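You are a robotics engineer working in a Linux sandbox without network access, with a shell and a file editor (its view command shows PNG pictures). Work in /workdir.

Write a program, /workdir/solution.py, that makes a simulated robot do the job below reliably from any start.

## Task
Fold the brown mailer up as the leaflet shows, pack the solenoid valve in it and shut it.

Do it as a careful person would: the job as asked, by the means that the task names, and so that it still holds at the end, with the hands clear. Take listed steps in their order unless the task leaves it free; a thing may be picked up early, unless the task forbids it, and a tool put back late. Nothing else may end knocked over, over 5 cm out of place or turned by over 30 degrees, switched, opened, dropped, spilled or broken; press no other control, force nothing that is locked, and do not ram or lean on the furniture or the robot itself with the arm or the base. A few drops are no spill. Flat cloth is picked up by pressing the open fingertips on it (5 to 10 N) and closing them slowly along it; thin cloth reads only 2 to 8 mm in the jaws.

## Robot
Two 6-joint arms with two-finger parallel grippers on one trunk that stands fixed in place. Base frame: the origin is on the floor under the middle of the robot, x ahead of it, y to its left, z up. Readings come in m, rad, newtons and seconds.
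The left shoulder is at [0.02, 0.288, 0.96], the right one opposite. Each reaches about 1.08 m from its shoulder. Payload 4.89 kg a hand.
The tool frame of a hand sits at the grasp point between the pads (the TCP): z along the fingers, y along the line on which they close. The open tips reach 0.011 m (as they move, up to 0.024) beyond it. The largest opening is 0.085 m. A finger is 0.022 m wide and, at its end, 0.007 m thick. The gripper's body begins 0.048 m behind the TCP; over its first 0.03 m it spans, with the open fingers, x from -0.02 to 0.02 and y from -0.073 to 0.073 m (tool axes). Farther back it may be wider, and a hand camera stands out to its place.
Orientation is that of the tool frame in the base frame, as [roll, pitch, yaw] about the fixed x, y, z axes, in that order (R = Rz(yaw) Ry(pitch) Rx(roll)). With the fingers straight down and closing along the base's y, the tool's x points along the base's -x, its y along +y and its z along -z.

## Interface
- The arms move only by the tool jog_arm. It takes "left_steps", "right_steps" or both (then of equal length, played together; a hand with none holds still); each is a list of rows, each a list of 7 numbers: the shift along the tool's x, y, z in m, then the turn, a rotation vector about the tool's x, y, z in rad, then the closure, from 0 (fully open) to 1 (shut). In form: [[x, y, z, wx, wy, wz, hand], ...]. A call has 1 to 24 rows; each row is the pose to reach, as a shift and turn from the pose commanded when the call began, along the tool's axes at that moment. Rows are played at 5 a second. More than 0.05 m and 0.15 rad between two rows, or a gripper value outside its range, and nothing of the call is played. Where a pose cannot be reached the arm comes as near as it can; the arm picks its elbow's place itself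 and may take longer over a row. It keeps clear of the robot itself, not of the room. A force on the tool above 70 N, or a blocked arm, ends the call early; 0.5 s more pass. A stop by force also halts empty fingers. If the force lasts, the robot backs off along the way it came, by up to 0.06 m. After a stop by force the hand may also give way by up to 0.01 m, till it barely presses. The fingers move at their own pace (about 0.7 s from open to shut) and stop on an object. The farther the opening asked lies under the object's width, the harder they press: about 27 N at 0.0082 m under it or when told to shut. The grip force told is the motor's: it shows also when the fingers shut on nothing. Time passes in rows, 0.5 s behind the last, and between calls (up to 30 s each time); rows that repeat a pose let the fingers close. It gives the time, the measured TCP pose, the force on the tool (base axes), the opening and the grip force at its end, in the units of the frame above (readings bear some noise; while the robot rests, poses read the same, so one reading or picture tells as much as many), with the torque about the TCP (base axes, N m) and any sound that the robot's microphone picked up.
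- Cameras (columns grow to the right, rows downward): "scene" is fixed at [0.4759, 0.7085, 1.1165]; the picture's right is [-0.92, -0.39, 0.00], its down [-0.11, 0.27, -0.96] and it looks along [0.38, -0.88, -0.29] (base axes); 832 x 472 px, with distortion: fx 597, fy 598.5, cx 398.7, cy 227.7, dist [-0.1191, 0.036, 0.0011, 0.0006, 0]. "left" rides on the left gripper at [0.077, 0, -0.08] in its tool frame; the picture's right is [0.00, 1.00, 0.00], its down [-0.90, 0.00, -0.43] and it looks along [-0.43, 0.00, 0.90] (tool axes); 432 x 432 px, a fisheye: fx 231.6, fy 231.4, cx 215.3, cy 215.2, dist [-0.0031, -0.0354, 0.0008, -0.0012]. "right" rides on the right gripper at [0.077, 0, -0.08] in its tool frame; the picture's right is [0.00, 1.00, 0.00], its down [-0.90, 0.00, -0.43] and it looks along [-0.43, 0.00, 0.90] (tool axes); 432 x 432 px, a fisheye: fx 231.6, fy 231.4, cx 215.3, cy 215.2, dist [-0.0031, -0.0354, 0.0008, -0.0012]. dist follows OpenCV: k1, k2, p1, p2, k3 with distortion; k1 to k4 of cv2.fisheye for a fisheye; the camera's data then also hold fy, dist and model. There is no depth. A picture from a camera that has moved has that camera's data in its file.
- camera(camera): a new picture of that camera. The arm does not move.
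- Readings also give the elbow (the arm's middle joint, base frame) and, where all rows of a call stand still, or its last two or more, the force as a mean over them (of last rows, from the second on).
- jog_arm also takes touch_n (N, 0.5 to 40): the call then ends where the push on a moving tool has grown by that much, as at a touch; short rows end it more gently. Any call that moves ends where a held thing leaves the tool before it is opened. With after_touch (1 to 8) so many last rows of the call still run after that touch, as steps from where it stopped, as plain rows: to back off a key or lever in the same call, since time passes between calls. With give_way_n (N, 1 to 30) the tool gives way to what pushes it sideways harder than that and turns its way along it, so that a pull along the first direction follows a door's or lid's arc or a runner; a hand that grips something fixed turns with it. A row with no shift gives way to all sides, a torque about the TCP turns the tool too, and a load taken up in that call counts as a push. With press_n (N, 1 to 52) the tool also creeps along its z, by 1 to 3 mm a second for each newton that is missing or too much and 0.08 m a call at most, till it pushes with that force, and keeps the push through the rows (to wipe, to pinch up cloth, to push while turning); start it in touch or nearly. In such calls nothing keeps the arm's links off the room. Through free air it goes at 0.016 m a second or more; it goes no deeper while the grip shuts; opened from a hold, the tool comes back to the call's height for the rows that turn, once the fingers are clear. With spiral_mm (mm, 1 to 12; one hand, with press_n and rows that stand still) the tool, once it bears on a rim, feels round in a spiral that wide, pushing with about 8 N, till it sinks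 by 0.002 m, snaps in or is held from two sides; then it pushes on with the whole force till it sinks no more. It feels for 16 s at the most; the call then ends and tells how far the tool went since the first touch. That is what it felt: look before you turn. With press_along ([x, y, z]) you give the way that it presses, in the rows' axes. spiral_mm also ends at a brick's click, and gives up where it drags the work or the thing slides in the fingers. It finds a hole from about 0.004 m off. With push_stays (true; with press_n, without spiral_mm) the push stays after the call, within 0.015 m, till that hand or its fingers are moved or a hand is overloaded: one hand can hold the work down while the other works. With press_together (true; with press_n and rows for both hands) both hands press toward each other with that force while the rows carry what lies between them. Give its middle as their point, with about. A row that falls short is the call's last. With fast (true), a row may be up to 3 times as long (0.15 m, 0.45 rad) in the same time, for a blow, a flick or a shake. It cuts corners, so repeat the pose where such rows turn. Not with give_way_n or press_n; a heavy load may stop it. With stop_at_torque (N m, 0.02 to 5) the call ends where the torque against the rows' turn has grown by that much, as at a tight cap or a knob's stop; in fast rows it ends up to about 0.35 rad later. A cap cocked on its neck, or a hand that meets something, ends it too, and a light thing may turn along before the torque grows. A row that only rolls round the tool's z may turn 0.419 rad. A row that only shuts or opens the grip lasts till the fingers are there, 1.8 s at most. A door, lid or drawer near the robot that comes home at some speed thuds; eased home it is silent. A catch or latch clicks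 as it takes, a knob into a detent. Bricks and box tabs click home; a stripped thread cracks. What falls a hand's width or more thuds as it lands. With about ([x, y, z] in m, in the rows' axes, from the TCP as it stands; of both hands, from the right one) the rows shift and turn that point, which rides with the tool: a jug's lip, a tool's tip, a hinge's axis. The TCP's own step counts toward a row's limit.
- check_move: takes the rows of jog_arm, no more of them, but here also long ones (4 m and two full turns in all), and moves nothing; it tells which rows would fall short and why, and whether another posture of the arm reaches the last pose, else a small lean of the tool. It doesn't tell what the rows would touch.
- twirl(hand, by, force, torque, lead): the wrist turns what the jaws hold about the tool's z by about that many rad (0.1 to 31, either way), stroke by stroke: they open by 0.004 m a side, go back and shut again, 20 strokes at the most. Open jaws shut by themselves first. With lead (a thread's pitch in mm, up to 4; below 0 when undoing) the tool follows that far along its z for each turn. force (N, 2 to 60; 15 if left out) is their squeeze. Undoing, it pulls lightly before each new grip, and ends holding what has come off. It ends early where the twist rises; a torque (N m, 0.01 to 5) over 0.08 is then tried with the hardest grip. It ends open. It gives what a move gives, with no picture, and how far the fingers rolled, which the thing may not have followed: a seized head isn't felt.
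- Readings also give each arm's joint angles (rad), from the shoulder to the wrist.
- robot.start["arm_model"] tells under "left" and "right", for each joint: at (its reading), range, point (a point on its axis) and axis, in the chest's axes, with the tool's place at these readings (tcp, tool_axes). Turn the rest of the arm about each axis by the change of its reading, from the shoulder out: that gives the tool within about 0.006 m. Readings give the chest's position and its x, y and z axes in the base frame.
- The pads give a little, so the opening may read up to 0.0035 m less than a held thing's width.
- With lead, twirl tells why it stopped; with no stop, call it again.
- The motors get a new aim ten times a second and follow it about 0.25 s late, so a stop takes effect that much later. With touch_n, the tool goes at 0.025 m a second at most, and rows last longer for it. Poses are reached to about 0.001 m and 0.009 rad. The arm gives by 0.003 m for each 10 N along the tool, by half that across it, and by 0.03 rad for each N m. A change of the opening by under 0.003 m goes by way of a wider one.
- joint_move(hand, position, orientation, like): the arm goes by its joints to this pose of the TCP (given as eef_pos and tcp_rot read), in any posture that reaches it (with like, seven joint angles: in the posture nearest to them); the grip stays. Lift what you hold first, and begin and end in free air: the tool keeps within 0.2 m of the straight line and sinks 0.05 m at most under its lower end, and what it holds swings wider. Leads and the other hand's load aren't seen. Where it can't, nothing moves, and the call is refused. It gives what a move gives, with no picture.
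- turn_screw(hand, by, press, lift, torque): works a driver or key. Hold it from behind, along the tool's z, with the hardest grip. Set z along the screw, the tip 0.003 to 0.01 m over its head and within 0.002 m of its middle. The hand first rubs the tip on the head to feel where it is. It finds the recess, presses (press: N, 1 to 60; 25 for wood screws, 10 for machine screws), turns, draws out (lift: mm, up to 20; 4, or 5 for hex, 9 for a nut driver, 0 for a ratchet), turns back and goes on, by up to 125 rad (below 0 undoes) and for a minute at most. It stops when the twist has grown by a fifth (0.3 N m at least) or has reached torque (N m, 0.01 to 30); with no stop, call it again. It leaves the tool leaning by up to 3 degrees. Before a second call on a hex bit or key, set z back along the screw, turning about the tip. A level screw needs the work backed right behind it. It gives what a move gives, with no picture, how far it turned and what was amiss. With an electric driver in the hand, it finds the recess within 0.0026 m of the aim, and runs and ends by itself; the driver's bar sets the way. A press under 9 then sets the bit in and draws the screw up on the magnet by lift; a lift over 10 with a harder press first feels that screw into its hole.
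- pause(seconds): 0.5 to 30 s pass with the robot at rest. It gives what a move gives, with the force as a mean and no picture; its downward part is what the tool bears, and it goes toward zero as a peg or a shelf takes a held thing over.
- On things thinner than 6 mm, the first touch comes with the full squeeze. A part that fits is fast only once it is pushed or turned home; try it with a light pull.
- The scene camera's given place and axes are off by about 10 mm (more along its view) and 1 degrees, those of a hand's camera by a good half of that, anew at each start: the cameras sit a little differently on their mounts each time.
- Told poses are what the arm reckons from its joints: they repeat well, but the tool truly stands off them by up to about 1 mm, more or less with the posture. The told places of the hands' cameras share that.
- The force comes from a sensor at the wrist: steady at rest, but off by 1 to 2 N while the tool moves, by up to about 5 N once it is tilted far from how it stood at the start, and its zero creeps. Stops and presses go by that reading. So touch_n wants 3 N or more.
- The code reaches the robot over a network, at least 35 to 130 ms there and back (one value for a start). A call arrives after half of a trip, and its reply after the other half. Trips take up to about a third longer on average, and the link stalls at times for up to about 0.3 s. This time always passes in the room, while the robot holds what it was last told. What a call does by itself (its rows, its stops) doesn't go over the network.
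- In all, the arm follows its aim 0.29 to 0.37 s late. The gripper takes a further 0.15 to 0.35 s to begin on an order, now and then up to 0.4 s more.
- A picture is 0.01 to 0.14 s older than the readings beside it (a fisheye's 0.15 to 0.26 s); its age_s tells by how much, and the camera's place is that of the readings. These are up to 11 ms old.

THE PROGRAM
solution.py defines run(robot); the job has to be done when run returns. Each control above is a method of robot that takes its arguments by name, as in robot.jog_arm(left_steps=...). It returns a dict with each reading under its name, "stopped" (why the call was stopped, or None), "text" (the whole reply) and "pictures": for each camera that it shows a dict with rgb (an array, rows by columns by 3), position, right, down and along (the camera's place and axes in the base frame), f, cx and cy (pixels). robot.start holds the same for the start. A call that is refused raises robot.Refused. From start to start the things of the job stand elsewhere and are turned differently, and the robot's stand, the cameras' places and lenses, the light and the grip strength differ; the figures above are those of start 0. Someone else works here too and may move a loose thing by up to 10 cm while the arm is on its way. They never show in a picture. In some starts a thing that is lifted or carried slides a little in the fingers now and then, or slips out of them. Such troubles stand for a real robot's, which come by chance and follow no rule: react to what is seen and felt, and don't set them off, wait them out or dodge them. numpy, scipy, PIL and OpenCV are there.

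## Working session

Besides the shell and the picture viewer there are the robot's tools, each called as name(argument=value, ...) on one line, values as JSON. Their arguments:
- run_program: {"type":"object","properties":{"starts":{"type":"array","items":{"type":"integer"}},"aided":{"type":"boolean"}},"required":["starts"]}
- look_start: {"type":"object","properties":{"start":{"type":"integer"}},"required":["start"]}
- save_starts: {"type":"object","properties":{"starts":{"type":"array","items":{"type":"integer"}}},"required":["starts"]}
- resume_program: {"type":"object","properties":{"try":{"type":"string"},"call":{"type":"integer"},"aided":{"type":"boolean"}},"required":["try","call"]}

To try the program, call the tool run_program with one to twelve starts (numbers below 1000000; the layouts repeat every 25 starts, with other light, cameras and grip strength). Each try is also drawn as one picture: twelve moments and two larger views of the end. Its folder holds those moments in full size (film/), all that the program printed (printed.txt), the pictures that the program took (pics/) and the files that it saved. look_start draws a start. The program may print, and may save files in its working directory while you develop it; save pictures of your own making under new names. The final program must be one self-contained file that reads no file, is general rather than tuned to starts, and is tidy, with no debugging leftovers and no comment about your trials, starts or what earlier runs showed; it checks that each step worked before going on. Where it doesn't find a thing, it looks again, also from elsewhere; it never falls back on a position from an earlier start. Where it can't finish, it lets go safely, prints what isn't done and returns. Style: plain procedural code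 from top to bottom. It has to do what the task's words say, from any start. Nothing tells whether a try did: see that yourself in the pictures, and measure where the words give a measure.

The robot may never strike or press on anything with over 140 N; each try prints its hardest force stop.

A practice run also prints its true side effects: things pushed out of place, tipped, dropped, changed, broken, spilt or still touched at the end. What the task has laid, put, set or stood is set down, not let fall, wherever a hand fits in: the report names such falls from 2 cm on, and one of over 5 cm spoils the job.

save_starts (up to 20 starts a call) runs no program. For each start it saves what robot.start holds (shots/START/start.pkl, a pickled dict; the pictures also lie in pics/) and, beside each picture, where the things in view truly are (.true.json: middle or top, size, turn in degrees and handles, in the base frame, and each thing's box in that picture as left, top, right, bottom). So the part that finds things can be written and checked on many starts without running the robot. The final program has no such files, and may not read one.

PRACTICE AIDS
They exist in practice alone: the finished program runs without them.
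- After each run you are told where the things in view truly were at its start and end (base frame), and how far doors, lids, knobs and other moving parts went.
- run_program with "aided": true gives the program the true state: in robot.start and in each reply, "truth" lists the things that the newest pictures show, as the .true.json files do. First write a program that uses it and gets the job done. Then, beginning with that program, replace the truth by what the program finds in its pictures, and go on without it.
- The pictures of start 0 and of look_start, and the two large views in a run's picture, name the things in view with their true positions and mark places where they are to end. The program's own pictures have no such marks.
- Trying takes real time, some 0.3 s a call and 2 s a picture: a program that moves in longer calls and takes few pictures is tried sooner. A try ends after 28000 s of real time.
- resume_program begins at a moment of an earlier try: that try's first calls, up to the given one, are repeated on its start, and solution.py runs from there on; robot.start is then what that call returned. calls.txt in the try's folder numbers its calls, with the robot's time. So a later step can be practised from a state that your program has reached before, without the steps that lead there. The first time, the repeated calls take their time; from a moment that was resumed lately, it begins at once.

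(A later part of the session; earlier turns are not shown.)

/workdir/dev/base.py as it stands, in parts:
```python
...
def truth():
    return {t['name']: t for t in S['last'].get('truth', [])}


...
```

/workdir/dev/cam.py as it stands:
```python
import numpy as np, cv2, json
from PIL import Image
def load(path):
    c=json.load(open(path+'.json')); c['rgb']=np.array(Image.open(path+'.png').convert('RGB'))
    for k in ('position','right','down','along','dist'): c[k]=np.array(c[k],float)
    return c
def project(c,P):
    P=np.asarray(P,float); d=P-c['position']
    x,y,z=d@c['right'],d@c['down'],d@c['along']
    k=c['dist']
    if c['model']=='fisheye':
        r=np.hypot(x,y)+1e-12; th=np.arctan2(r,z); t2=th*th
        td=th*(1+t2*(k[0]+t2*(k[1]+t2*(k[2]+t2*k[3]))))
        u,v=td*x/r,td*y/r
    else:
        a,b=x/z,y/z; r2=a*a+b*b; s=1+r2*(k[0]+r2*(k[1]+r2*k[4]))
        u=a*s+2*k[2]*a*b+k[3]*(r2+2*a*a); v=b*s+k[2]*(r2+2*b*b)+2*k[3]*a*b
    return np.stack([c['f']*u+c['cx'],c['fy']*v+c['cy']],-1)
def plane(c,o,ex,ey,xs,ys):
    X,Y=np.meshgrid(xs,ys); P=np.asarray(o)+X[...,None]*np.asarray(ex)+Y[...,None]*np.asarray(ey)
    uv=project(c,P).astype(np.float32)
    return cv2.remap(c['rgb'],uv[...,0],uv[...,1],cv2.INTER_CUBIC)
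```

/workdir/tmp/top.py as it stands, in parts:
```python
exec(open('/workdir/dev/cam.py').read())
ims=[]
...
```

View /workdir/tmp/a.png

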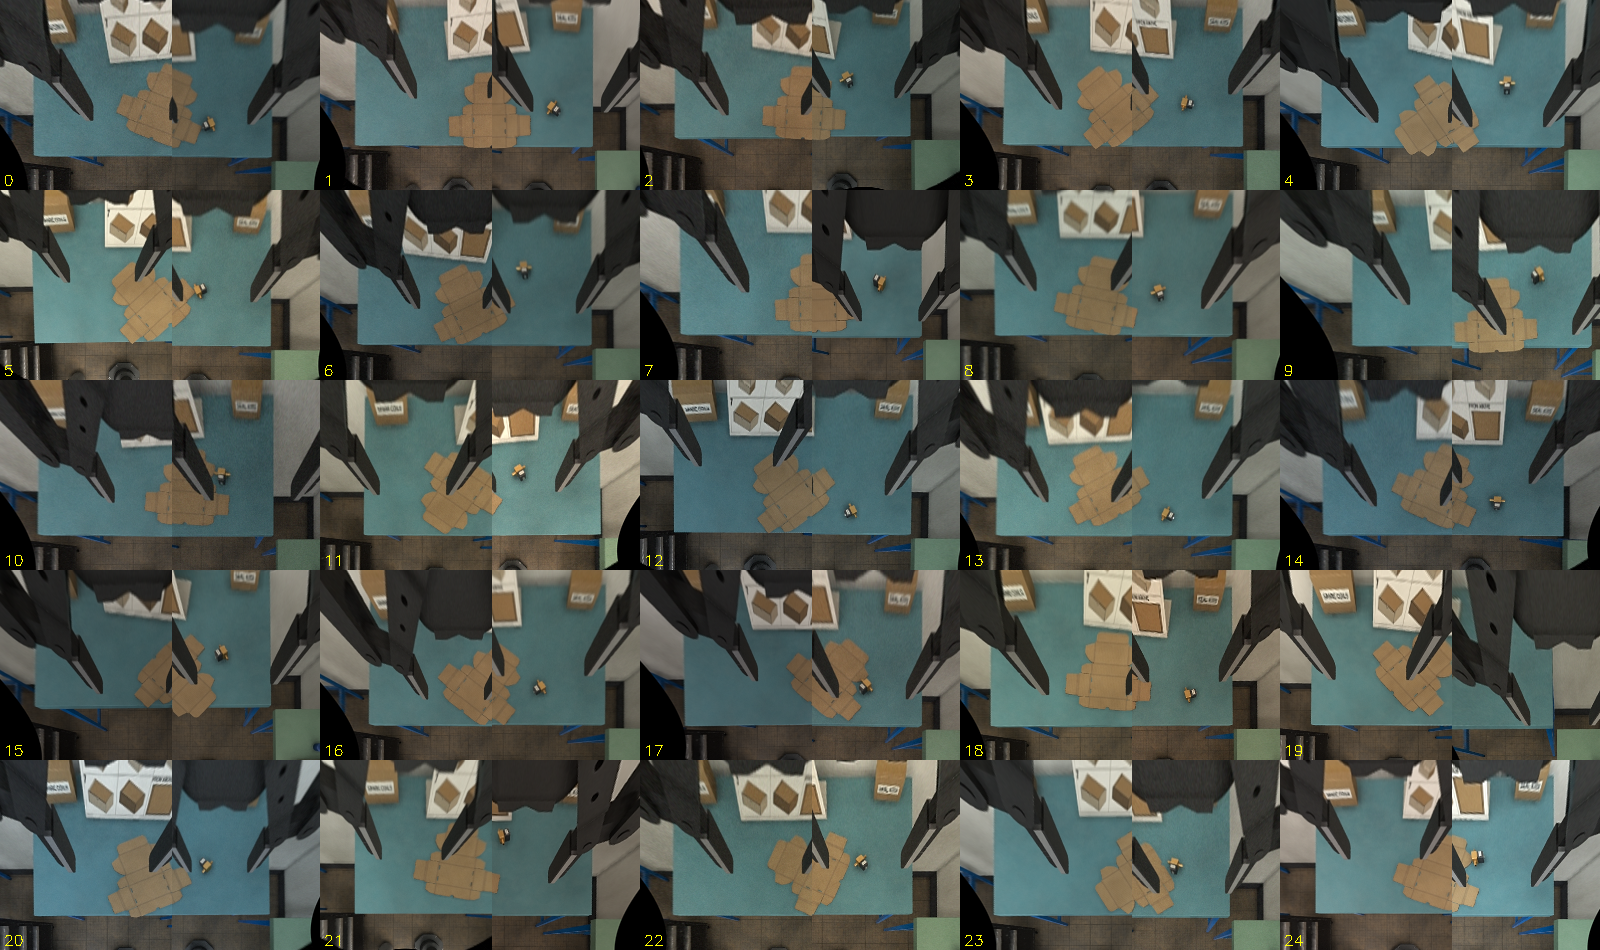

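```bash
cd /workdir; ls runs/021_start7; for r in 019 020 021 022; do echo == $r; cat runs/${r}_start7/log.txt | sed -E 's/ (LFe|RFe|LBe|RBe)=[0-9]+//g' | cut -c1-230 | tail -14; done
```

```text
calls.txt
film
film.png
log.txt
pics
printed.txt
solution.py
== 019
[72 172s] ears 50: box [0.652, -0.003, 0.741] y-92 t0 F=75 B=74 Lo=46 Ro=46 | r tip [89.7, 0.2, 51.5] F [0.0, -0.3, 3.2] w31.6
[73 174s] ears 46: box [0.652, -0.003, 0.741] y-92 t0 F=81 B=81 Lo=46 Ro=46 | r tip [89.4, 0.5, 47.2] F [-0.1, -0.7, 4.1] w21.5
[74 175s] ears 43: box [0.652, -0.003, 0.741] y-92 t0 F=85 B=85 Lo=46 Ro=46 | r tip [89.5, 0.2, 44.1] F [0.3, 0.1, 3.1] w11.3
[75 177s] ears pressed: box [0.652, -0.003, 0.741] y-92 t0 F=93 B=92 lid=-12 Lo=46 Ro=46 Rw=-2 | r tip [89.4, 1.3, 36.8] F [0.8, -1.2, 13.5] w13.6
[84 188s] roll (60, 78, 30, 48): box [0.652, -0.003, 0.741] y-92 t0 B=92 Lo=90 Lt=42 Li=15 Ro=46 Lw=-2 Rw=-2 | l tip [-82.1, 0.5, 67.4] F [-2.4, -0.3, 1.1] w48.4
[85 190s] roll (50, 64, 25, 48): box [0.652, -0.003, 0.741] y-92 t0 lid=-12 Lo=90 Lt=66 Li=15 Ro=46 Lw=-2 Rw=-2 | l tip [-72.8, -0.1, 54.9] F [-2.0, 0.3, 1.8] w48.4
[86 191s] roll (48, 50, 15, 48): box [0.652, -0.003, 0.741] y-92 t0 B=92 Lo=90 Lt=68 Li=31 Ro=46 Lw=-2 Rw=-2 | l tip [-72.3, 0.6, 46.2] F [-1.4, -0.0, 4.5] w48.7
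[87 192s] roll (49, 36, 5, 48): box [0.652, -0.003, 0.741] y-92 t0 B=92 Lo=90 Lt=68 Li=51 Ro=46 Lw=-2 Rw=-2 | l tip [-73.3, 0.6, 35.8] F [0.1, 0.2, 3.3] w48.7
[88 193s] roll (52, 22, 0, 48): box [0.652, -0.003, 0.741] y-92 t0 B=92 Lo=90 Lt=68 Li=67 Ro=46 Lw=-2 Rw=-2 | l tip [-76.2, 0.2, 22.8] F [0.3, -0.8, 2.6] w48.7
[90 195s] squeeze 36: box [0.652, -0.003, 0.741] y-92 t0 B=92 Lo=90 Lt=68 Li=79 Ro=46 Lw=-2 Rw=-2 | l tip [-79.6, 0.1, 19.9] F [2.7, -0.3, 0.8] w36.0
[91 196s] squeeze 25: box [0.652, -0.002, 0.741] y-92 t0 B=92 Lo=90 Lt=69 Li=91 Ro=46 Lw=-2 Rw=-2 | l tip [-84.7, 0.2, 19.7] F [2.4, 0.1, 0.3] w25.2
[92 198s] squeeze 16: box [0.652, -0.002, 0.742] y-92 t0 B=92 Lo=90 Lt=69 Li=101 Ro=46 Lw=-2 Rw=-2 | l tip [-87.5, 0.1, 19.6] F [2.0, 0.2, -0.4] w16.8
[93 199s] squeeze 0: box [0.652, -0.002, 0.742] y-92 t0 B=92 Lo=90 Lt=69 Li=111 Ro=46 Lw=-2 Rw=-2 | l tip [-90.4, 0.2, 19.3] F [1.5, -0.0, 0.4] w9.3
[96 204s] let go: box [0.652, -0.002, 0.742] y-92 t0 B=92 Lo=52 Lt=40 Li=64 Ro=46 Lw=-2 Rw=-2 | l tip [-90.6, -0.1, 86.8] F [0.5, -0.1, -0.5] w40.0
== 020
[2 200s] down: box [0.652, -0.002, 0.741] y-92 t0 B=92 Lo=90 Lt=69 Li=111 Ro=46 Lw=-2 Rw=-2 | l tip [-89.6, 0.1, 19.2] F [0.5, -0.6, 5.1] w9.3
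[3 201s] down: box [0.652, -0.002, 0.741] y-92 t0 B=92 Lo=90 Lt=69 Li=111 Ro=46 Lw=-2 Rw=-2 | l tip [-89.6, 0.2, 19.2] F [-0.3, -1.9, 10.4] w9.3
[4 203s] down: box [0.652, -0.002, 0.741] y-92 t0 B=92 Lo=90 Lt=69 Li=111 Ro=46 Lw=-2 Rw=-2 | l tip [-89.5, 0.3, 19.1] F [-1.2, -3.9, 17.0] w9.3
[5 204s] down: box [0.652, -0.002, 0.741] y-92 t0 B=92 Lo=90 Lt=69 Li=111 Ro=46 Lw=-2 Rw=-2 | l tip [-89.5, 0.3, 19.1] F [-2.0, -6.0, 23.6] w9.3
[6 205s] down: box [0.652, -0.002, 0.741] y-92 t0 B=91 Lo=90 Lt=69 Li=111 Ro=46 Lw=-2 Rw=-2 | l tip [-89.5, 0.4, 19.1] F [-2.7, -7.5, 29.6] w9.3
[8 209s] open: box [0.652, -0.002, 0.741] y-92 t0 B=91 Lo=88 Lt=61 Li=99 Ro=46 Lw=-2 Rw=-2 | l tip [-89.4, 1.0, 19.9] F [0.8, -0.2, 0.8] w34.5
[9 210s] up: box [0.652, -0.002, 0.742] y-92 t0 B=91 Lo=62 Lt=41 Li=68 Ro=46 Lw=-2 Rw=-2 | l tip [-89.8, 0.0, 65.1] F [0.4, 0.4, 0.2] w33.9
== 021
[4 188s] raise: box [0.652, -0.003, 0.741] y-92 t0 B=92 Lo=90 Lt=69 Li=33 Ro=46 | l tip [-71.1, -0.1, 44.5] F [-0.4, 0.2, 3.3] w48.4 | r tip [88.1, 0.4, 36.0] F [0.7, -0.4, 11.8] w13.6
[5 189s] raise: box [0.652, -0.003, 0.741] y-92 t0 B=92 Lo=90 Lt=69 Li=33 Ro=46 | l tip [-71.2, 0.0, 44.4] F [-0.1, 0.1, 2.4] w48.4 | r tip [88.2, 0.5, 36.1] F [1.1, -1.3, 9.6] w13.3
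[6 190s] raise: box [0.652, -0.003, 0.741] y-92 t0 B=92 Lo=90 Lt=69 Li=33 Ro=46 | l tip [-71.2, 0.0, 44.3] F [-0.6, -0.2, 2.2] w48.4 | r tip [88.3, 0.1, 35.9] F [0.3, 0.1, 7.5] w13.3
[7 191s] raise: box [0.652, -0.003, 0.741] y-92 t0 B=92 Lo=90 Lt=70 Li=33 Ro=46 | l tip [-71.1, 0.0, 44.2] F [0.0, -0.2, 1.8] w48.4 | r tip [88.3, 0.3, 36.1] F [0.7, -1.1, 5.5] w13.3
[8 192s] raise: box [0.652, -0.003, 0.741] y-92 t0 B=90 Lo=90 Lt=70 Li=32 Ro=46 | l tip [-71.1, 0.0, 44.1] F [0.1, -0.5, 1.6] w48.4 | r tip [88.2, 0.5, 37.0] F [0.4, -0.8, 5.4] w12.8
[9 194s] raise: box [0.652, -0.003, 0.741] y-92 t0 B=90 Lo=90 Lt=71 Li=31 Ro=46 | l tip [-71.0, 0.0, 44.1] F [0.7, -0.6, 1.5] w48.4 | r tip [88.3, -0.2, 38.2] F [-0.1, -0.3, 5.3] w12.8
[10 195s] raise: box [0.652, -0.003, 0.741] y-92 t0 B=89 Lo=90 Lt=71 Li=31 Ro=46 | l tip [-71.0, 0.0, 44.0] F [0.7, -0.5, 1.7] w48.4 | r tip [88.9, 0.0, 39.1] F [-0.8, -0.2, 4.7] w12.5
[11 197s] roll: box [0.652, -0.003, 0.741] y-92 t0 B=88 Lo=90 Lt=89 Li=30 Ro=46 | l tip [-72.9, 0.3, 33.4] F [-0.4, 0.2, 2.0] w48.4 | r tip [89.0, 0.3, 39.3] F [0.3, -0.4, 5.5] w12.5
[12 198s] roll: box [0.652, -0.003, 0.741] y-92 t0 B=88 Lo=90 Lt=99 Li=34 Ro=46 | l tip [-75.3, 0.7, 21.8] F [0.4, -0.5, 2.1] w48.4 | r tip [89.0, 0.3, 39.3] F [-0.1, -0.4, 5.9] w12.5
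[13 199s] squeeze 36: box [0.652, -0.002, 0.741] y-92 t0 B=88 Lo=90 Lt=99 Li=46 Ro=46 | l tip [-79.4, 0.5, 19.1] F [2.7, -0.2, 0.7] w36.0
[14 201s] squeeze 25: box [0.652, -0.002, 0.742] y-92 t0 B=88 Lo=90 Lt=99 Li=58 Ro=46 | l tip [-83.8, 0.4, 18.7] F [3.0, 0.7, 0.2] w25.2
[15 202s] squeeze 16: box [0.653, 0.0, 0.742] y-92 t0 F=90 Lo=89 Lt=90 Li=73 Ro=46 | l tip [-87.1, 0.4, 19.4] F [2.7, 0.6, 1.1] w20.3
[16 203s] squeeze 0: box [0.653, -0.001, 0.741] y-92 t0 F=90 Lo=90 Lt=69 Li=111 Ro=46 | l tip [-91.8, 0.6, 19.6] F [-0.6, -0.1, 3.4] w9.3
[17 205s] let go: box [0.653, -0.001, 0.741] y-92 t0 lid=-5 Lo=90 Lt=79 Li=100 Ro=46 | l tip [-89.4, 0.2, 85.2] F [0.3, 0.4, 0.0] w39.7
== 022
right_tcp_rot: [-3.138, 0.002, -1.587]
right_ft_force: [0.0, 0.0, 5.3]
right_mean force: [0.03, -0.28, 5.23]
right_torque: [0.02, -0.03, -0.01]
right_width: 0.0125
right_grasp_force: 0.0
right_joint angles: [0.307, 0.656, 0.0, 1.609, 2.271, 1.571, -1.248]
right_elbow: [0.3051, -0.335, 1.2971]
left joints allow a turn about the tool's z of: [3.316, -2.793]
chest position: [-0.0004, 0.0, 0.9598]
chest axes: [[1.0, 0.0, 0.0005], [0.0, 1.0, 0.0], [-0.0005, 0.0, 1.0]] ['stopped', 'text', 'clock', 'left_eef_pos', 'left_tcp_rot', 'left_ft_force', 'left_mean force', 'left_torque', 'left_width', 'left_grasp_force', 'left_joint a
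[7 215s] off: box [0.653, -0.001, 0.741] y-92 t0 lid=-5 Lo=90 Lt=84 Li=95 Ro=46 | l tip [-86.6, -0.1, 90.5] F [0.0, -0.2, 0.1] w0.0
[8 217s] off: box [0.655, -0.002, 0.741] y-91 t0 Lo=90 Lt=84 Li=95 | l tip [-86.7, 0.1, 90.4] F [0.2, 0.6, 0.0] w0.0
[9 222s] later: box [0.655, -0.002, 0.741] y-91 t0 Lo=90 Lt=84 Li=95 | l tip [-86.7, 0.1, 90.4] F [-0.0, 0.2, 0.2] w0.0
```

```bash
cd /workdir; mkdir -p src; cp -r dev dev_old; cat > src/a_motion.py <<'E'
"""Folds the mailer, packs the solenoid valve in it and shuts it.

The blank is slid to the table's front edge, where a finger can get under its panels.
Places on it are given in mm in its own frame M: x to the right, y towards the lid, z up from the table.
A pose is a pair: the tool frame in the base frame, and the closure of the fingers.
"""
import re
from types import SimpleNamespace

import cv2
import numpy as np
from scipy.spatial.transform import Rotation

TABLE = 0.740
OPENING = 85.4
HANDS = ('left', 'right')
SIGN = {'left': -1, 'right': 1}
OTHER = {'left': 'right', 'right': 'left'}
UP = np.array([0, 0, 1.0])
BASE = np.array([[1, 0, 0, 0], [0, 1, 0, 0], [0, 0, 1, TABLE], [0, 0, 0, 1.0]])

S = SimpleNamespace()


class Failed(Exception):
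    """A step cannot be finished."""


# ---------------------------------------------------------------- geometry

def unit(v):
    return np.asarray(v, float) / np.linalg.norm(v)


def rot(axis, degrees):
    return Rotation.from_rotvec(unit(axis) * np.radians(degrees)).as_matrix()


def frame(R=np.eye(3), p=(0, 0, 0)):
    T = np.eye(4)
    T[:3, :3], T[:3, 3] = R, p
    return T


def lying(x, y, yaw):
    """The frame of a thing that lies on the table."""
    return frame(rot(UP, yaw), [x, y, TABLE])


def yaw_of(T):
    return np.degrees(np.arctan2(T[1, 0], T[0, 0]))


def wrap(degrees):
    return (degrees + 180) % 360 - 180


def to_base(M, mm):
    return np.asarray(mm, float) / 1000 @ M[:3, :3].T + M[:3, 3]


def to_local(M, points):
    return (np.asarray(points, float) - M[:3, 3]) @ M[:3, :3] * 1000


def gap(A, B):
    return np.linalg.norm(A[:3, 3] - B[:3, 3]), Rotation.from_matrix(A[:3, :3].T @ B[:3, :3]).magnitude()


def between(A, B, t):
    turn = Rotation.from_matrix(A[:3, :3].T @ B[:3, :3]).as_rotvec()
    return frame(A[:3, :3] @ Rotation.from_rotvec(turn * t).as_matrix(), A[:3, 3] + t * (B[:3, 3] - A[:3, 3]))


# ---------------------------------------------------------------- hand poses

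def tip_reach(width):
    """How far (mm) the fingertips stand beyond the TCP at an opening."""
    return np.sqrt(57.5 ** 2 - (width / 2 - 5.7) ** 2) - 33


def lean(side, tilt, roll=0):
    """Tool axes of a hand that leans towards the azimuth `side`; at roll 0 its camera is on the low side."""
    return rot(UP, side) @ rot([0, 1, 0], tilt) @ np.diag([1.0, -1, -1]) @ rot(UP, roll)


def sided(hand, side, tilt, roll=0):
    """lean() as written for the right hand, mirrored for the left."""
    return lean(side, tilt, roll) if hand == 'right' else lean(180 - side, tilt, -roll)


def tool(M, tip, axes, width=0):
    """The pose with the middle of the fingertips at `tip`."""
    return M @ frame(axes, (np.asarray(tip, float) - axes[:, 2] * tip_reach(width)) / 1000), 1 - width / OPENING


def touch(M, point, normal, axes):
    """The pose in which the shut fingertips just touch a plane."""
    x, y, z = np.abs(unit(normal) @ axes)
    return tool(M, np.asarray(point, float) + unit(normal) * (11 * x + max(7.5 * y, 13.5 * y - 10 * z)), axes)


def raised(pose, mm):
    return frame(p=UP * mm / 1000) @ pose[0], pose[1]


def drawn(pose, mm):
    return pose[0] @ frame(p=-UP * mm / 1000), pose[1]


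def opened(pose, width):
    return pose[0], 1 - width / OPENING


# ---------------------------------------------------------------- moving

def measured(hand):
    return frame(Rotation.from_euler('xyz', S.last[hand + '_tcp_rot']).as_matrix(), S.last[hand + '_eef_pos'])


def opening(hand):
    return S.last[hand + '_width'] * 1000


def tip_height(hand):
    return (to_base(measured(hand), UP * tip_reach(opening(hand)))[2] - TABLE) * 1000


def resync(hand):
    S.aim[hand] = measured(hand), S.aim[hand][1]


def interpolate(ways, step):
    """Rows that take the hands through their poses together, in steps that jog_arm accepts."""
    rows, at = [], {hand: S.aim[hand] for hand in ways}
    for i in range(max(map(len, ways.values()))):
        to = {hand: way[min(i, len(way) - 1)] for hand, way in ways.items()}
        gaps = np.array([gap(at[hand][0], to[hand][0]) for hand in ways])
        count = max(1, int(np.ceil((gaps / [step / 1000, 0.14]).max())))
        for t in np.arange(1, count + 1) / count:
            rows.append({hand: (between(at[hand][0], to[hand][0], t), at[hand][1] + t * (to[hand][1] - at[hand][1])) for hand in ways})
        at = to
    return rows


def as_step(hand, pose):
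    T = np.linalg.inv(S.aim[hand][0]) @ pose[0]
    return [*T[:3, 3].tolist(), *Rotation.from_matrix(T[:3, :3]).as_rotvec().tolist(), float(np.clip(pose[1], 0, 1))]


def move(step=40, rest=0, carrying=False, **options):
    """Takes `left` and `right` through a pose or a list of poses; False where a touch or a lost load ended it."""
    ways = {hand: options.pop(hand) for hand in HANDS if hand in options}
    rows = interpolate({hand: way if isinstance(way, list) else [way] for hand, way in ways.items()}, step)
    rows += rows[-1:] * rest
    while rows:
        call, rows = rows[:24], rows[24:]
        S.last = S.robot.jog_arm(**{hand + '_steps': [as_step(hand, row[hand]) for row in call] for hand in ways}, **options)
        note()
        S.clicks += ''.join(re.findall('heard:.*', S.last['text'])).count('click')
        S.aim.update(call[-1])
        stopped = S.last['stopped']
        if stopped or 'press_n' in options:
            for hand in ways:
                resync(hand)
        if not stopped:
            continue
        lost = 'left the tool' in stopped
        if lost and not carrying:
            rows = call[max(1, int(re.search(r'row (\d+)', stopped)[1]) - 1):] + rows
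        elif lost or 'touch_n' in options:
            return False
        else:
            raise Failed('an arm was stopped: ' + stopped)
    return True


def wait(seconds):
    S.last = S.robot.pause(seconds=seconds)
    note()


def press(hand, newtons):
    """Presses straight down, and keeps doing so until the hand is moved."""
    down = S.aim[hand][0][:3, :3].T @ -UP
    move(**{hand: S.aim[hand]}, rest=6, press_n=newtons, push_stays=True, press_along=down.tolist())


def let_go(hand, mm=25):
    """Lifts a pressing hand; the arm's give is gone then, so its aim is known again."""
    move(**{hand: raised(S.aim[hand], mm)}, rest=2)
    resync(hand)
E
cat > src/d_steps.py <<'E'


# ---------------------------------------------------------------- sliding the blank

FOLLOW = 0.69
MIDDLE = [0, 45, 0]


def sliders(middle, angle, height):
    """Both hands' poses over the blank, 160 mm apart."""
    F = lying(middle[0], middle[1], -90)
    return {hand: touch(F, rot(UP, angle) @ [SIGN[hand] * 80, 0, height], UP, sided(hand, 0, 12, 90)) for hand in HANDS}


def next_stroke(M, goal):
    """The shift and turn of the blank's middle for one stroke; long turns are made farther from the edge."""
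    turn = wrap(yaw_of(goal) - yaw_of(M))
    shift = to_base(goal, MIDDLE) + [0.035 * (abs(turn) > 50), 0, 0] - to_base(M, MIDDLE)
    return shift * min(1, 0.12 / max(np.linalg.norm(shift), 1e-6)), np.clip(turn, -55, 55)


def stroke(M, shift, turn):
    """Two fingertips press on the blank and drag it; it follows only a part of their way."""
    start = to_base(M, MIDDLE) - shift * (1 / FOLLOW - 1) / 2
    path = [sliders(start + t * shift / FOLLOW, (t - 0.5) * turn / FOLLOW, 4) for t in np.linspace(0, 1, 9)]
    move(**{hand: [raised(path[0][hand], 70), raised(path[0][hand], 12), path[0][hand]] for hand in HANDS})
    move(**path[0], rest=3, press_n=6)
    sunk = {hand: S.aim[hand][0] @ np.linalg.inv(path[0][hand][0]) for hand in HANDS}
    move(**{hand: [(frame(p=UP * (S.aim[hand][0] - path[0][hand][0])[2, 3]) @ row[hand][0], 1) for row in path[1:]] for hand in HANDS}, press_n=6)
    show('dragged', M)
    move(**{hand: raised(S.aim[hand], 50) for hand in HANDS}, rest=2)
    for hand in HANDS:
        resync(hand)


# ---------------------------------------------------------------- walls and ears

def lookout(M, hand):
    return tool(M, [SIGN[hand] * 175, -30, 165], sided(hand, -30, 25, 60))


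def hold_base(M, hand, y):
    """The way of a hand that comes to hold the base down."""
    return [touch(M, [SIGN[hand] * x, v, z], UP, sided(hand, -20, 30, 70)) for x, v, z in ((70, -10, 110), (35, y, 45), (35, y, 6))]


def lid_lifter(M, angle):
    """The left fingertips behind the back wall and lid; they work their way in as these rise."""
    a = np.radians(angle)
    keys = [0, 40, 75, 90, 100, 110, 120, 140]
    x, out, behind, side, tilt = (np.interp(angle, keys, values) for values in (
        [-66, -55, -55, -55, -55, -60, -66, -66], [174, 174, 170, 165, 125, 80, 46, 44], [26, 24, 16, 10, 10, 11, 12, 11],
        [172, 175, 172, 150, 150, 150, 155, 165], [60, 60, 60, 58, 55, 48, 42, 35]))
    y, z = 54 + out * np.cos(a) + behind * np.sin(a), 1.5 + out * np.sin(a) - behind * np.cos(a)
    return tool(M, [x, y, max(z, 13)], lean(side, tilt, 180))


def fold_back_wall(M):
    """Pressing the overhanging front down tips the lid up, so that a finger gets under the tuck flap."""
    from_front = lambda y, z: touch(M, [0, y, z], UP, lean(-90, 60))
    beside = lambda z: tool(M, [-110, 228, z], lean(172, 60, 180))
    move(left=[tool(M, [-160, 100, 110], lean(180, 30, -120)), beside(45), beside(16)], right=[from_front(-80, 80), from_front(-80, 30), from_front(-80, 5)])
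    move(right=from_front(-80, -13), step=5)
    show('seesaw', M)
    move(left=lid_lifter(M, 0))
    move(right=[from_front(-80, 25), from_front(10, 25), from_front(10, 5)], step=20)
    show('under', M)
    press('right', 25)
    move(left=[lid_lifter(M, a) for a in (*range(20, 80, 10), *range(80, 146, 5))])
    wait(4)
    show('back', M)
    move(left=[tool(M, [-70, 50, 56], lean(165, 45, 180)), tool(M, [-90, 85, 52], lean(165, 55, 180)), tool(M, [-170, 100, 70], lean(180, 55, 180))], step=20)
    let_go('right')
    move(left=[tool(M, [-200, 40, 110], lean(180, 40, -130)), lookout(M, 'left')], right=[from_front(-30, 60), lookout(M, 'right')])


def front_lifter(M, angle):
    a = np.radians(angle)
    out, behind = (np.interp(angle, [0, 40, 100, 140], values) for values in ([36, 38, 42, 42], [23, 13, 9, 2]))
    return tool(M, [-40, -54 - out * np.cos(a) - behind * np.sin(a), 1.5 + out * np.sin(a) - behind * np.cos(a)], lean(-90, 50))


def fold_front_wall(M):
    move(left=[tool(M, [-120, -135, 70], lean(-90, 50)), tool(M, [-40, -135, -25], lean(-90, 50))], right=hold_base(M, 'right', 18))
    press('right', 30)
    move(left=[front_lifter(M, a) for a in (-3, *range(10, 140, 10), 141)])
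    wait(4)
    show('front', M)
    move(left=[front_lifter(M, a) for a in range(130, 59, -10)] + [tool(M, [-100, -110, 50], lean(-90, 50))])
    leave_base(M, 'right')


def leave_base(M, holder):
    let_go(holder, 40)
    worker = OTHER[holder]
    move(**{holder: [hold_base(M, holder, 0)[0], lookout(M, holder)], worker: [raised(S.aim[worker], 60), lookout(M, worker)]})


def ear_pusher(M, hand, back, angle, clear=0):
    """The fingertips on the outside of an ear that is folded by `angle`."""
    s, t = SIGN[hand], 1 if back else -1
    wall, a = np.radians([78, angle])
    up, inward, out = np.array([0, t * np.cos(wall), np.sin(wall)]), np.array([0, -t * np.sin(wall), np.cos(wall)]), np.array([s, 0, 0])
    normal = out * np.sin(a) - inward * np.cos(a)
    point = np.array([s * 90, t * 54, 1.5]) + up * 18 + (out * np.cos(a) + inward * np.sin(a)) * 33 + normal * (1.5 + clear)
    side, tilt = (np.interp(angle, [0, 60, 110, 155], values) for values in (
        ([15, 0, -40, -70], [45, 42, 30, 22]) if back else ([-50, -20, 0, 20], [25, 22, 18, 10])))
    return touch(M, point, normal, sided(hand, side, tilt, 90 + side))


def fold_ears(M, hand):
    """Card springs back by more than a third, so each ear is folded far over and held there."""
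    holder = OTHER[hand]
    move(**{holder: hold_base(M, holder, 5), hand: tool(M, [SIGN[hand] * 200, 0, 90], sided(hand, 0, 30, 90))})
    press(holder, 25)
    for back in (True, False):
        start = ear_pusher(M, hand, back, 0, 12)
        move(**{hand: [drawn(start, 70), start] + [ear_pusher(M, hand, back, a) for a in (*range(0, 160, 15), 162)]})
        wait(4)
        show('ear', M)
        move(**{hand: [ear_pusher(M, hand, back, a) for a in range(140, 79, -15)] + [drawn(ear_pusher(M, hand, back, 80), 70)]})
    leave_base(M, holder)


def side_lifter(M, hand, angle, edge):
    """The fingertips under a side flap, where it overhangs the table's edge at y = `edge`."""
    a = np.radians(angle)
    behind = np.interp(angle, [0, 45, 90], [23, 22, 16])
    x, z = 93.2 + 45 * np.cos(a) + behind * np.sin(a), 1.5 + 45 * np.sin(a) - behind * np.cos(a)
    y = np.interp(angle, [20, 60], [min(-44, edge - 13), -35])
    return tool(M, [SIGN[hand] * x, y, z], sided(hand, np.interp(angle, [0, 90], [-90, -70]), 55))


def raise_side(M, hand):
    holder = OTHER[hand]
    x = SIGN[hand] * 138
    edge = (S.edge - to_base(M, [x, 0, 0])[0]) * 1000
    at = lambda angle: side_lifter(M, hand, angle, edge)
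    move(**{holder: hold_base(M, holder, 5), hand: [tool(M, [x, -90, z], lean(-90, 55)) for z in (60, -28)]})
    press(holder, 25)
    move(**{hand: [raised(at(0), -6)] + [at(a) for a in range(0, 91, 10)]})
    wait(4)
    show('side', M)
    move(**{hand: [at(a) for a in range(80, 39, -10)] + [drawn(at(40), 60)]})
    leave_base(M, holder)


# ---------------------------------------------------------------- rolling the side walls in

ROLL = [(190, 62, 60), (163, 70, 60), (148, 84, 55), (128, 94, 50), (107, 96, 45), (90, 94, 40), (74, 88, 35), (60, 78, 30), (50, 64, 25), (48, 50, 15)]


def roller(M, hand, x, z, tilt, width=48):
    """Jaws astride a side wall, the inner fingertip at (x, z)."""
    s, a = SIGN[hand], np.radians(tilt)
    tip = [s * (x + np.cos(a) * width / 2), 0, z - np.sin(a) * width / 2]
    return tool(M, tip, rot([1, 0, 0], 8) @ sided(hand, 0, tilt, 90), width)


def on_roof(M, hand, z):
    return touch(M, [SIGN[hand] * 83, 0, z], UP, rot([1, 0, 0], 8) @ sided(hand, 0, 10, 90))


def hold_ears(M, hand):
    """Pushing both ears of one side down stands the front and back wall upright."""
    at = lambda z, width: tool(M, [SIGN[hand] * 90, 0, z], sided(hand, 0, 0), width)
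    move(**{hand: [at(110, 42), at(62, 42)]}, rest=1)
    for z, width in ((54, 42), (50, 32), (46, 22), (43, 12)):
        move(**{hand: at(z, width)}, rest=1)
    press(hand, 20)
    show('ears held', M)


def ease_ears(hand):
    """Lets the walls back by a few degrees, or their corners would get under the side wall's top."""
    goal = tip_height(hand) + 3.2
    for _ in range(4):
        if tip_height(hand) < goal - 0.5:
            move(**{hand: raised(S.aim[hand], goal - tip_height(hand))}, rest=2)


def roll_side(M, hand, first):
    """Rolls a side over its ears, squeezes the inner wall upright and presses its tabs into their slots."""
    holder = OTHER[hand]
    if first:
        hold_ears(M, holder)
    else:
        move(**{holder: [on_roof(M, holder, 110), on_roof(M, holder, 59)]})
        press(holder, 25)
    move(**{hand: [tool(M, [SIGN[hand] * 220, -30, 100], sided(hand, -10, 55, 80), 48), roller(M, hand, *ROLL[0])]})
    move(**{hand: [roller(M, hand, *key) for key in ROLL[1:]]}, step=10)
    if first:
        ease_ears(holder)
    show('eased', M)
    move(**{hand: [roller(M, hand, 49, 36, 5), roller(M, hand, 50, 22, 0, 46)]}, step=10)
    show('rolled', M)
    move(**{hand: [roller(M, hand, 96 - width, 21, 0, width) for width in (38, 30, 22, 15)] + [roller(M, hand, 90, 21, 0, 0)]}, rest=3)
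    show('squeezed', M)
    move(**{hand: [roller(M, hand, 75, 21, 0, 30)] * 3 + [roller(M, hand, 75, 70, 0, 30), on_roof(M, hand, 70)]}, rest=3)
    move(**{hand: on_roof(M, hand, 60)})
    press(hand, 20)
    show('roof', M)
    let_go(hand)
    let_go(holder, 40)
    move(**{h: [raised(S.aim[h], 40), lookout(M, h)] for h in HANDS})


def push_back(M, mm):
    """Pushes the box away from the table's edge, with open fingers on its front wall."""
    at = lambda y, z: tool(M, [0, y - 11, z], lean(-90, 0), 76)
    move(right=[at(-80, 120), at(-65, 25)])
    move(right=at(-55.5 + mm, 25), step=10)
    move(right=[at(-70 + mm, 25), at(-70 + mm, 120), lookout(M, 'right')])


# ---------------------------------------------------------------- the valve

def valve_grip(V, hand):
    """The grip across the coil, as (frame of the fingertips, lean towards the camera, lean across it).

    The camera is turned towards the robot and away from the box; far out, the hand leans back to reach.
    """
    coil = to_base(V, [0, 11, 0])
    G = lying(coil[0], coil[1], yaw_of(V))
    if G[:2, 1] @ [1, 0.6 * SIGN[hand]] < 0:
        G = G @ frame(rot(UP, 180))
    shoulder = to_local(G, [0.06, -0.42 * SIGN[hand], TABLE])
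    need = np.degrees(np.arcsin(np.clip((np.linalg.norm(shoulder) - 890) / 260, 0, 0.45)))
    return G, max(12, -need * unit(shoulder)[1]), need * unit(shoulder)[0]


def valve_hand(G, pitch, skew, z, width):
    """At z = 0 the fingertips are beside the coil of a valve that lies on the table."""
    tip = [0, 0, z + 6 + 30 * abs(np.sin(np.radians(skew)))]
    return opened(tool(G, tip, rot([0, 1, 0], skew) @ lean(-90, pitch), 30), width)


def pick_valve(V, hand):
    """Grips the valve after a last look from close by; gives the grip and where the valve's middle is in it, or None."""
    for _ in range(4):
        G, pitch, skew = valve_grip(V, hand)
        over = valve_hand(G, pitch, skew, 35, 62)
        move(**{hand: [raised(over, 60), over]}, rest=2)
        V, before = see_valve([hand], V), V
        if V is None:
            return None
        if gap(V, before)[0] < 0.012 and gap(V, before)[1] < 0.2:
            break
        move(**{hand: raised(over, 60)})
    G, pitch, skew = valve_grip(V, hand)
    move(**{hand: [valve_hand(G, pitch, skew, z, 62) for z in (30, 0)]}, rest=1)
    move(**{hand: opened(S.aim[hand], 0)}, rest=4, carrying=True)
    show('gripped', V)
    if 24 < opening(hand) < 36 and move(**{hand: valve_hand(G, pitch, skew, 15, 0)}, carrying=True):
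        return G, pitch, to_local(G, V[:3, 3])
    return None


def put_valve(hand, way, G, pitch, floor):
    """Carries the valve along `way` and sets it down at G; False if it slipped out."""
    at = lambda z, width=0: valve_hand(G, pitch, 0, floor + z, width)
    if not move(**{hand: way + [at(12)]}, step=25, carrying=True) or opening(hand) < 24:
        return False
    move(**{hand: at(-3)}, touch_n=4, carrying=True)
    show('set down', G)
    move(**{hand: opened(S.aim[hand], 50)}, rest=3)
    resync(hand)
    move(**{hand: at(95, 50)})
    return True


# ---------------------------------------------------------------- the lid

def wing_pusher(M, hand, angle, clear=0):
    s, a = SIGN[hand], np.radians(angle)
    normal = np.array([s * np.sin(a), np.cos(a), 0])
    point = np.array([s * (82 + 33 * np.cos(a)), 56 - 33 * np.sin(a), 116]) + normal * (1.5 + clear)
    side = np.interp(angle, [0, 60, 110, 155], [20, 0, -40, -65])
    return touch(M, point, normal, sided(hand, side, 45, 90 + side))


def fold_wing(M, hand):
    """One hand pinches the upright lid while the other folds a wing far over."""
    holder = OTHER[hand]
    pinch = lambda z, width: tool(M, [SIGN[holder] * 35, 56, z], sided(holder, 0, 25), width)
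    start = wing_pusher(M, hand, 0, 12)
    move(**{holder: [raised(lookout(M, holder), 70), pinch(235, 40), pinch(148, 40)],
            hand: [tool(M, [SIGN[hand] * 190, 30, 175], sided(hand, 0, 35, 90)), drawn(start, 70), start]})
    move(**{holder: pinch(148, 0)}, rest=3)
    show('pinched', M)
    move(**{hand: [wing_pusher(M, hand, a) for a in (*range(0, 160, 15), 166)]})
    wait(4)
    show('wing', M)
    move(**{hand: [wing_pusher(M, hand, a) for a in range(150, 79, -15)] + [drawn(wing_pusher(M, hand, 80), 70)]})
    move(**{holder: [pinch(148, 40)] * 3 + [pinch(235, 40), raised(lookout(M, holder), 70), lookout(M, holder)], hand: lookout(M, hand)})


def heading(angle):
    """The direction that leans by `angle` from upright towards the front."""
    return rot([1, 0, 0], angle) @ UP


def on_flap(lid, flap, along, off=0):
    return np.array([0, 55, 56]) + 105 * heading(lid) + along * heading(lid + flap) + off * heading(lid + flap - 90)


def astride(tilt):
    return rot([1, 0, 0], tilt) @ lean(0, 0)


def backstop(M, y):
    return touch(M, [0, y, 43], [0, 1, 0], lean(160, 45, -70))


def crease_flap(M):
    """The right hand pinches the tuck flap, bends it in and then bends the lid forward with it."""
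    pinch = lambda lid, flap, width=0, along=10: tool(M, on_flap(lid, flap, along), astride(lid + flap), width)
    brace = lambda z: touch(M, [-89, -25, z], UP, lean(180, 25, -90))
    move(right=[raised(lookout(M, 'right'), 70), pinch(0, 0, 30, 70), pinch(0, 0, 30)], left=[brace(120), brace(90), brace(59)])
    press('left', 20)
    move(right=pinch(0, 0), rest=3)
    show('flap pinched', M)
    move(right=[pinch(*key) for key in ((-3, 10), (-8, 25), (-10, 45), (-10, 60), (-10, 80), (-10, 101))])
    wait(2)
    show('flap', M)
    move(right=pinch(3, 88), step=20)
    let_go('left', 20)
    move(left=lookout(M, 'left'))
    move(right=[pinch(*key) for key in ((15, 76), (30, 61), (40, 52), (48, 45))], step=20)
    wait(2)
    move(right=[pinch(35, 55), pinch(25, 56)], step=20)
    move(right=[pinch(25, 56, 30)] * 3 + [pinch(25, 56, 30, 75), lookout(M, 'right')])


def shut_lid(M):
    """With the left hand behind the box, the right straddles the lid's corner: one finger bends the flap in, the other lowers the lid."""
    at = lambda point, tilt: tool(M, point + heading(tilt - 90) * 22, astride(tilt), 44)
    tuck = [at(on_flap(lid, flap, 35, 1.5), tilt) for lid, flap, tilt in (
        (24, 57, 8), (36, 68, 8), (45, 85, 8), (50, 102, 10), (54, 112, 18), (60, 112, 24), (65, 110, 28))]
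    home = [at([0, y, z], tilt) for y, z, tilt in ((-49, 66, 21), (-54, 65, 14), (-56, 65, 7), (-58, 64, 0), (-58, 58, 0))]
    move(left=[tool(M, [-140, 90, 90], lean(160, 45, -70)), backstop(M, 80), backstop(M, 62)], right=[raised(lookout(M, 'right'), 50), raised(tuck[0], 50), raised(tuck[0], 15)])
    move(left=backstop(M, 50), step=5)
    move(right=tuck, step=6)
    show('tucked', M)
    move(right=home, step=4)
    press('right', 12)
    wait(5)
    show('shut', M)
    let_go('right', 40)
    move(left=[backstop(M, 80), raised(backstop(M, 80), 80), lookout(M, 'left')], right=lookout(M, 'right'))
E
cat > src/dbg.py <<'E'


import pickle
SHORT = {'front wall': 'F', 'back wall': 'B', 'lid': 'lid', 'tuck flap': 'tuck', 'left front ear': 'LFe', 'right front ear': 'RFe', 'left back ear': 'LBe', 'right back ear': 'RBe',
         'left outer wall': 'Lo', 'left wall top': 'Lt', 'left inner wall': 'Li', 'right outer wall': 'Ro', 'right wall top': 'Rt', 'right inner wall': 'Ri', 'left lid wing': 'Lw', 'right lid wing': 'Rw'}
D = SimpleNamespace(calls=0, truth={}, records=[])


def log(*a):
    with open('log.txt', 'a') as f:
        print(*a, file=f)


def take_truth(r):
    for t in r.get('truth', []):
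        D.truth[t['name']] = t


def note():
    D.calls += 1
    D.truth = {}
    take_truth(S.last)
    extra = [l for l in S.last['text'].split('\n') if not l.startswith(('clock', 'chest', 'left_', 'right_', 'left joints', 'right joints'))]
    if extra:
        log('   !', D.calls, [e[:110] for e in extra])


def true_frame():
    t = D.truth
    m = t['brown mailer']
    yaw = np.radians(m['yaw'])
    c = np.array(m['centre'])
    num = 0j
    for name, p in {'left outer wall': -93.2, 'right outer wall': 93.2, 'front wall': -54j, 'back wall': 54j}.items():
        if 'brown mailer ' + name in t:
            d = np.array(t['brown mailer ' + name]['pivot']) - c
            num += complex(d[0], d[1]) * np.conj(p)
    if num != 0:
        yaw += 0.5 * np.angle(num * np.exp(-1j * yaw))
    return lying(c[0], c[1], np.degrees(yaw))


def show(label, M=None):
    t = D.truth
    s = f"[{D.calls} {S.last.get('clock', 0):.0f}s] {label}:"
    if 'brown mailer' in t:
        m = t['brown mailer']
        s += f" box {m['centre']} y{m['yaw']:.0f}" + (f" t{m['tilt']}" if m['tilt'] else '')
    s += ' ' + ' '.join(f"{k}={t['brown mailer ' + n]['now']:.0f}" for n, k in SHORT.items() if 'brown mailer ' + n in t and abs(t['brown mailer ' + n]['now']) > 2.5)
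    if M is not None:
        for h in HANDS:
            tip = to_local(M, to_base(measured(h), UP * tip_reach(opening(h))))
            F = M[:3, :3].T @ np.array(S.last.get(h + '_mean force', S.last[h + '_ft_force']))
            if tip[2] < 155:
                s += ' | %s %.0f,%.0f,%.1f F%.0f,%.0f,%.0f w%.0f' % (h[0], *tip, *F, opening(h))
    log(s)


def snap(label, hands=HANDS):
    pics = {}
    D.truth = {}
    for h in hands:
        r = S.robot.camera(camera=h)
        D.calls += 1
        take_truth(r)
        pics[h] = dict(r['pictures'][h], tool=measured(h))
    D.records.append(dict(label=label, pics=pics, truth=dict(D.truth), edge=getattr(S, 'edge', None)))
    pickle.dump(D.records, open('records.pkl', 'wb'))
    return pics
E
python3 - <<'E'
import pickle
s=pickle.load(open('/workdir/shots/7/start.pkl','rb'))
print({k:(v if k!='rgb' else v.shape) for k,v in s['pictures']['left'].items()})
E
```

```text
{'position': array([0.5203, 0.0699, 1.1325]), 'right': array([-2.e-04,  1.e+00, -0.e+00]), 'down': array([9.030e-01, 2.000e-04, 4.297e-01]), 'along': array([ 4.297e-01,  1.000e-04, -9.030e-01]), 'f': 231.6, 'cx': 215.3, 'cy': 215.2, 'fy': 231.4, 'dist': array([-0.0031, -0.0354,  0.0008, -0.0012]), 'model': 'fisheye', 'age_s': 0.211, 'rgb': (432, 432, 3)}
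```

```bash
cd /workdir; cat > src/aided.py <<'E'


def see_valve(hands, V=None):
    snap('valve', hands)
    v = D.truth.get('solenoid valve')
    return v and lying(v['centre'][0], v['centre'][1], v['yaw'])


def survey(M, label):
    move(**{h: lookout(M, h) for h in HANDS}, rest=1)
    snap(label + '/a')
    move(**{h: tool(M, [SIGN[h] * 165, 10, 190], sided(h, 0, 28, 0)) for h in HANDS}, rest=1)
    snap(label + '/b')
    M = true_frame()
    show(label)
    move(**{h: lookout(M, h) for h in HANDS})
    return M


def overview(x, y, height, turn=0, apart=140, tilt=0):
    F = lying(min(x, 0.76), np.clip(y, -0.1, 0.1), -90)
    move(**{h: tool(F, [SIGN[h] * apart, 0, height], lean(-90 + turn, tilt)) for h in HANDS}, rest=1)


def run(robot):
    S.robot, S.last, S.clicks = robot, robot.start, 0
    S.aim = {h: (measured(h), 1 - opening(h) / OPENING) for h in HANDS}
    take_truth(robot.start)
    M = true_frame()
    key = tuple(np.round(M[:2, 3], 3).tolist())
    S.edge = EDGES[min(EDGES, key=lambda k: np.hypot(k[0] - key[0], k[1] - key[1]))]
    c = to_base(M, MIDDLE)
    for height, turn, apart, tilt in ((70, 0, 110, 20), (170, -75, 140, 0), (170, 75, 140, 0), (270, 0, 140, 0)):
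        overview(c[0], c[1], height, turn, apart, tilt)
        snap('cal')
    M = true_frame()
    V = see_valve(['right'])
    goal = lying(S.edge + 0.030, 0, -90)
    show('start')
    grip = pick_valve(V, 'right')
    if grip:
        G = lying(S.edge + 0.14, -0.37, -90)
        put_valve('right', [valve_hand(G, grip[1], 0, 15, 0)], G, grip[1], 0)
    for k in range(8):
        c = to_base(M, MIDDLE)
        overview(c[0], c[1], 230)
        snap('slide')
        M = true_frame()
        show('slide')
        if abs(M[0, 3] - goal[0, 3]) < 0.003 and abs(M[1, 3]) < 0.015 and abs(wrap(yaw_of(M) + 90)) < 1.6:
            break
        stroke(M, *next_stroke(M, goal))
    M = survey(M, 'flat')
    fold_back_wall(M)
    M = survey(M, 'back')
    fold_front_wall(M)
    M = survey(M, 'front')
    for h in HANDS:
        fold_ears(M, h)
        M = survey(M, h + ' ears')
    for h in HANDS:
        raise_side(M, h)
        M = survey(M, h + ' side')
    for h in HANDS:
        roll_side(M, h, h == 'left')
        M = survey(M, h + ' roll')
    push_back(M, 1000 * (S.edge + 0.065 - M[0, 3]))
    M = survey(M, 'tray')
    move(right=tool(lying(S.edge + 0.14, -0.37, -90), [0, 0, 165], lean(-90, 0), 62))
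    G, pitch, middle = pick_valve(see_valve(['right']), 'right')
    B = M @ frame(p=[0, (2 - middle[1]) / 1000, 0])
    put_valve('right', [valve_hand(B @ frame(p=[x, 0, 0]), pitch, 0, z, 0) for x, z in ((0.22, 15), (0.17, 68), (0, 68))], B, pitch, 3)
    M = survey(M, 'valve')
    for h in HANDS:
        fold_wing(M, h)
        M = survey(M, h + ' wing')
    crease_flap(M)
    M = survey(M, 'flap')
    shut_lid(M)
    M = survey(M, 'shut')
    wait(30)
    show('end')
E
cat > tmp/edges.py <<'E'
exec(open('/workdir/dev/cam.py').read())
out={}
for s in range(25):
    es=[]
    for n in ('left','right'):
        c=load(f'shots/{s}/pics/000_{n}')
        xs=np.arange(0.48,0.75,0.001); ys=np.arange(-0.35,0.4,0.01)
        a=plane(c,[0,0,.740],[1,0,0],[0,1,0],xs,ys).astype(float)
        t=(a[...,0]-a[...,1])/(a[...,0]+a[...,1]+1)<-0.08
        es.append(np.median(xs[np.argmax(t,1)]))
    j=json.load(open(f'shots/{s}/pics/000_left.true.json'))+json.load(open(f'shots/{s}/pics/000_right.true.json'))+json.load(open(f'shots/{s}/pics/000_scene.true.json'))
    m=[t for t in j if t['name']=='brown mailer'][0]
    print(s,np.round(es,3),m['centre']); out[tuple(m['centre'][:2])]=round(float(np.mean(es)),3)
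open('src/edges.py','w').write('\n\nEDGES = '+repr(out)+'\n')
E
python3 tmp/edges.py
```

```text
Traceback (most recent call last):
  File "/workdir/tmp/edges.py", line 11, in <module>
    j=json.load(open(f'shots/{s}/pics/000_left.true.json'))+json.load(open(f'shots/{s}/pics/000_right.true.json'))+json.load(open(f'shots/{s}/pics/000_scene.true.json'))
      ~~~~~~~~~~~~~~~~~~~~~~~~~~~~~~~~~~~~~~~~~~~~~~~~~~~~~^~~~~~~~~~~~~~~~~~~~~~~~~~~~~~~~~~~~~~~~~~~~~~~~~~~~~~~
TypeError: unsupported operand type(s) for +: 'dict' and 'dict'
```

```bash
cd /workdir; python3 - <<'E'
import numpy as np, pickle
from PIL import Image
ims=[]
for s in (0,8,11,12,14,20,19,10):
    p=pickle.load(open(f'shots/{s}/start.pkl','rb'))['pictures']
    ims.append(p['left' if s%4==0 else 'right']['rgb'])
Image.fromarray(np.vstack([np.hstack(ims[:4]),np.hstack(ims[4:])])).save('tmp/a.png')
E
```

```text
(no output)
```

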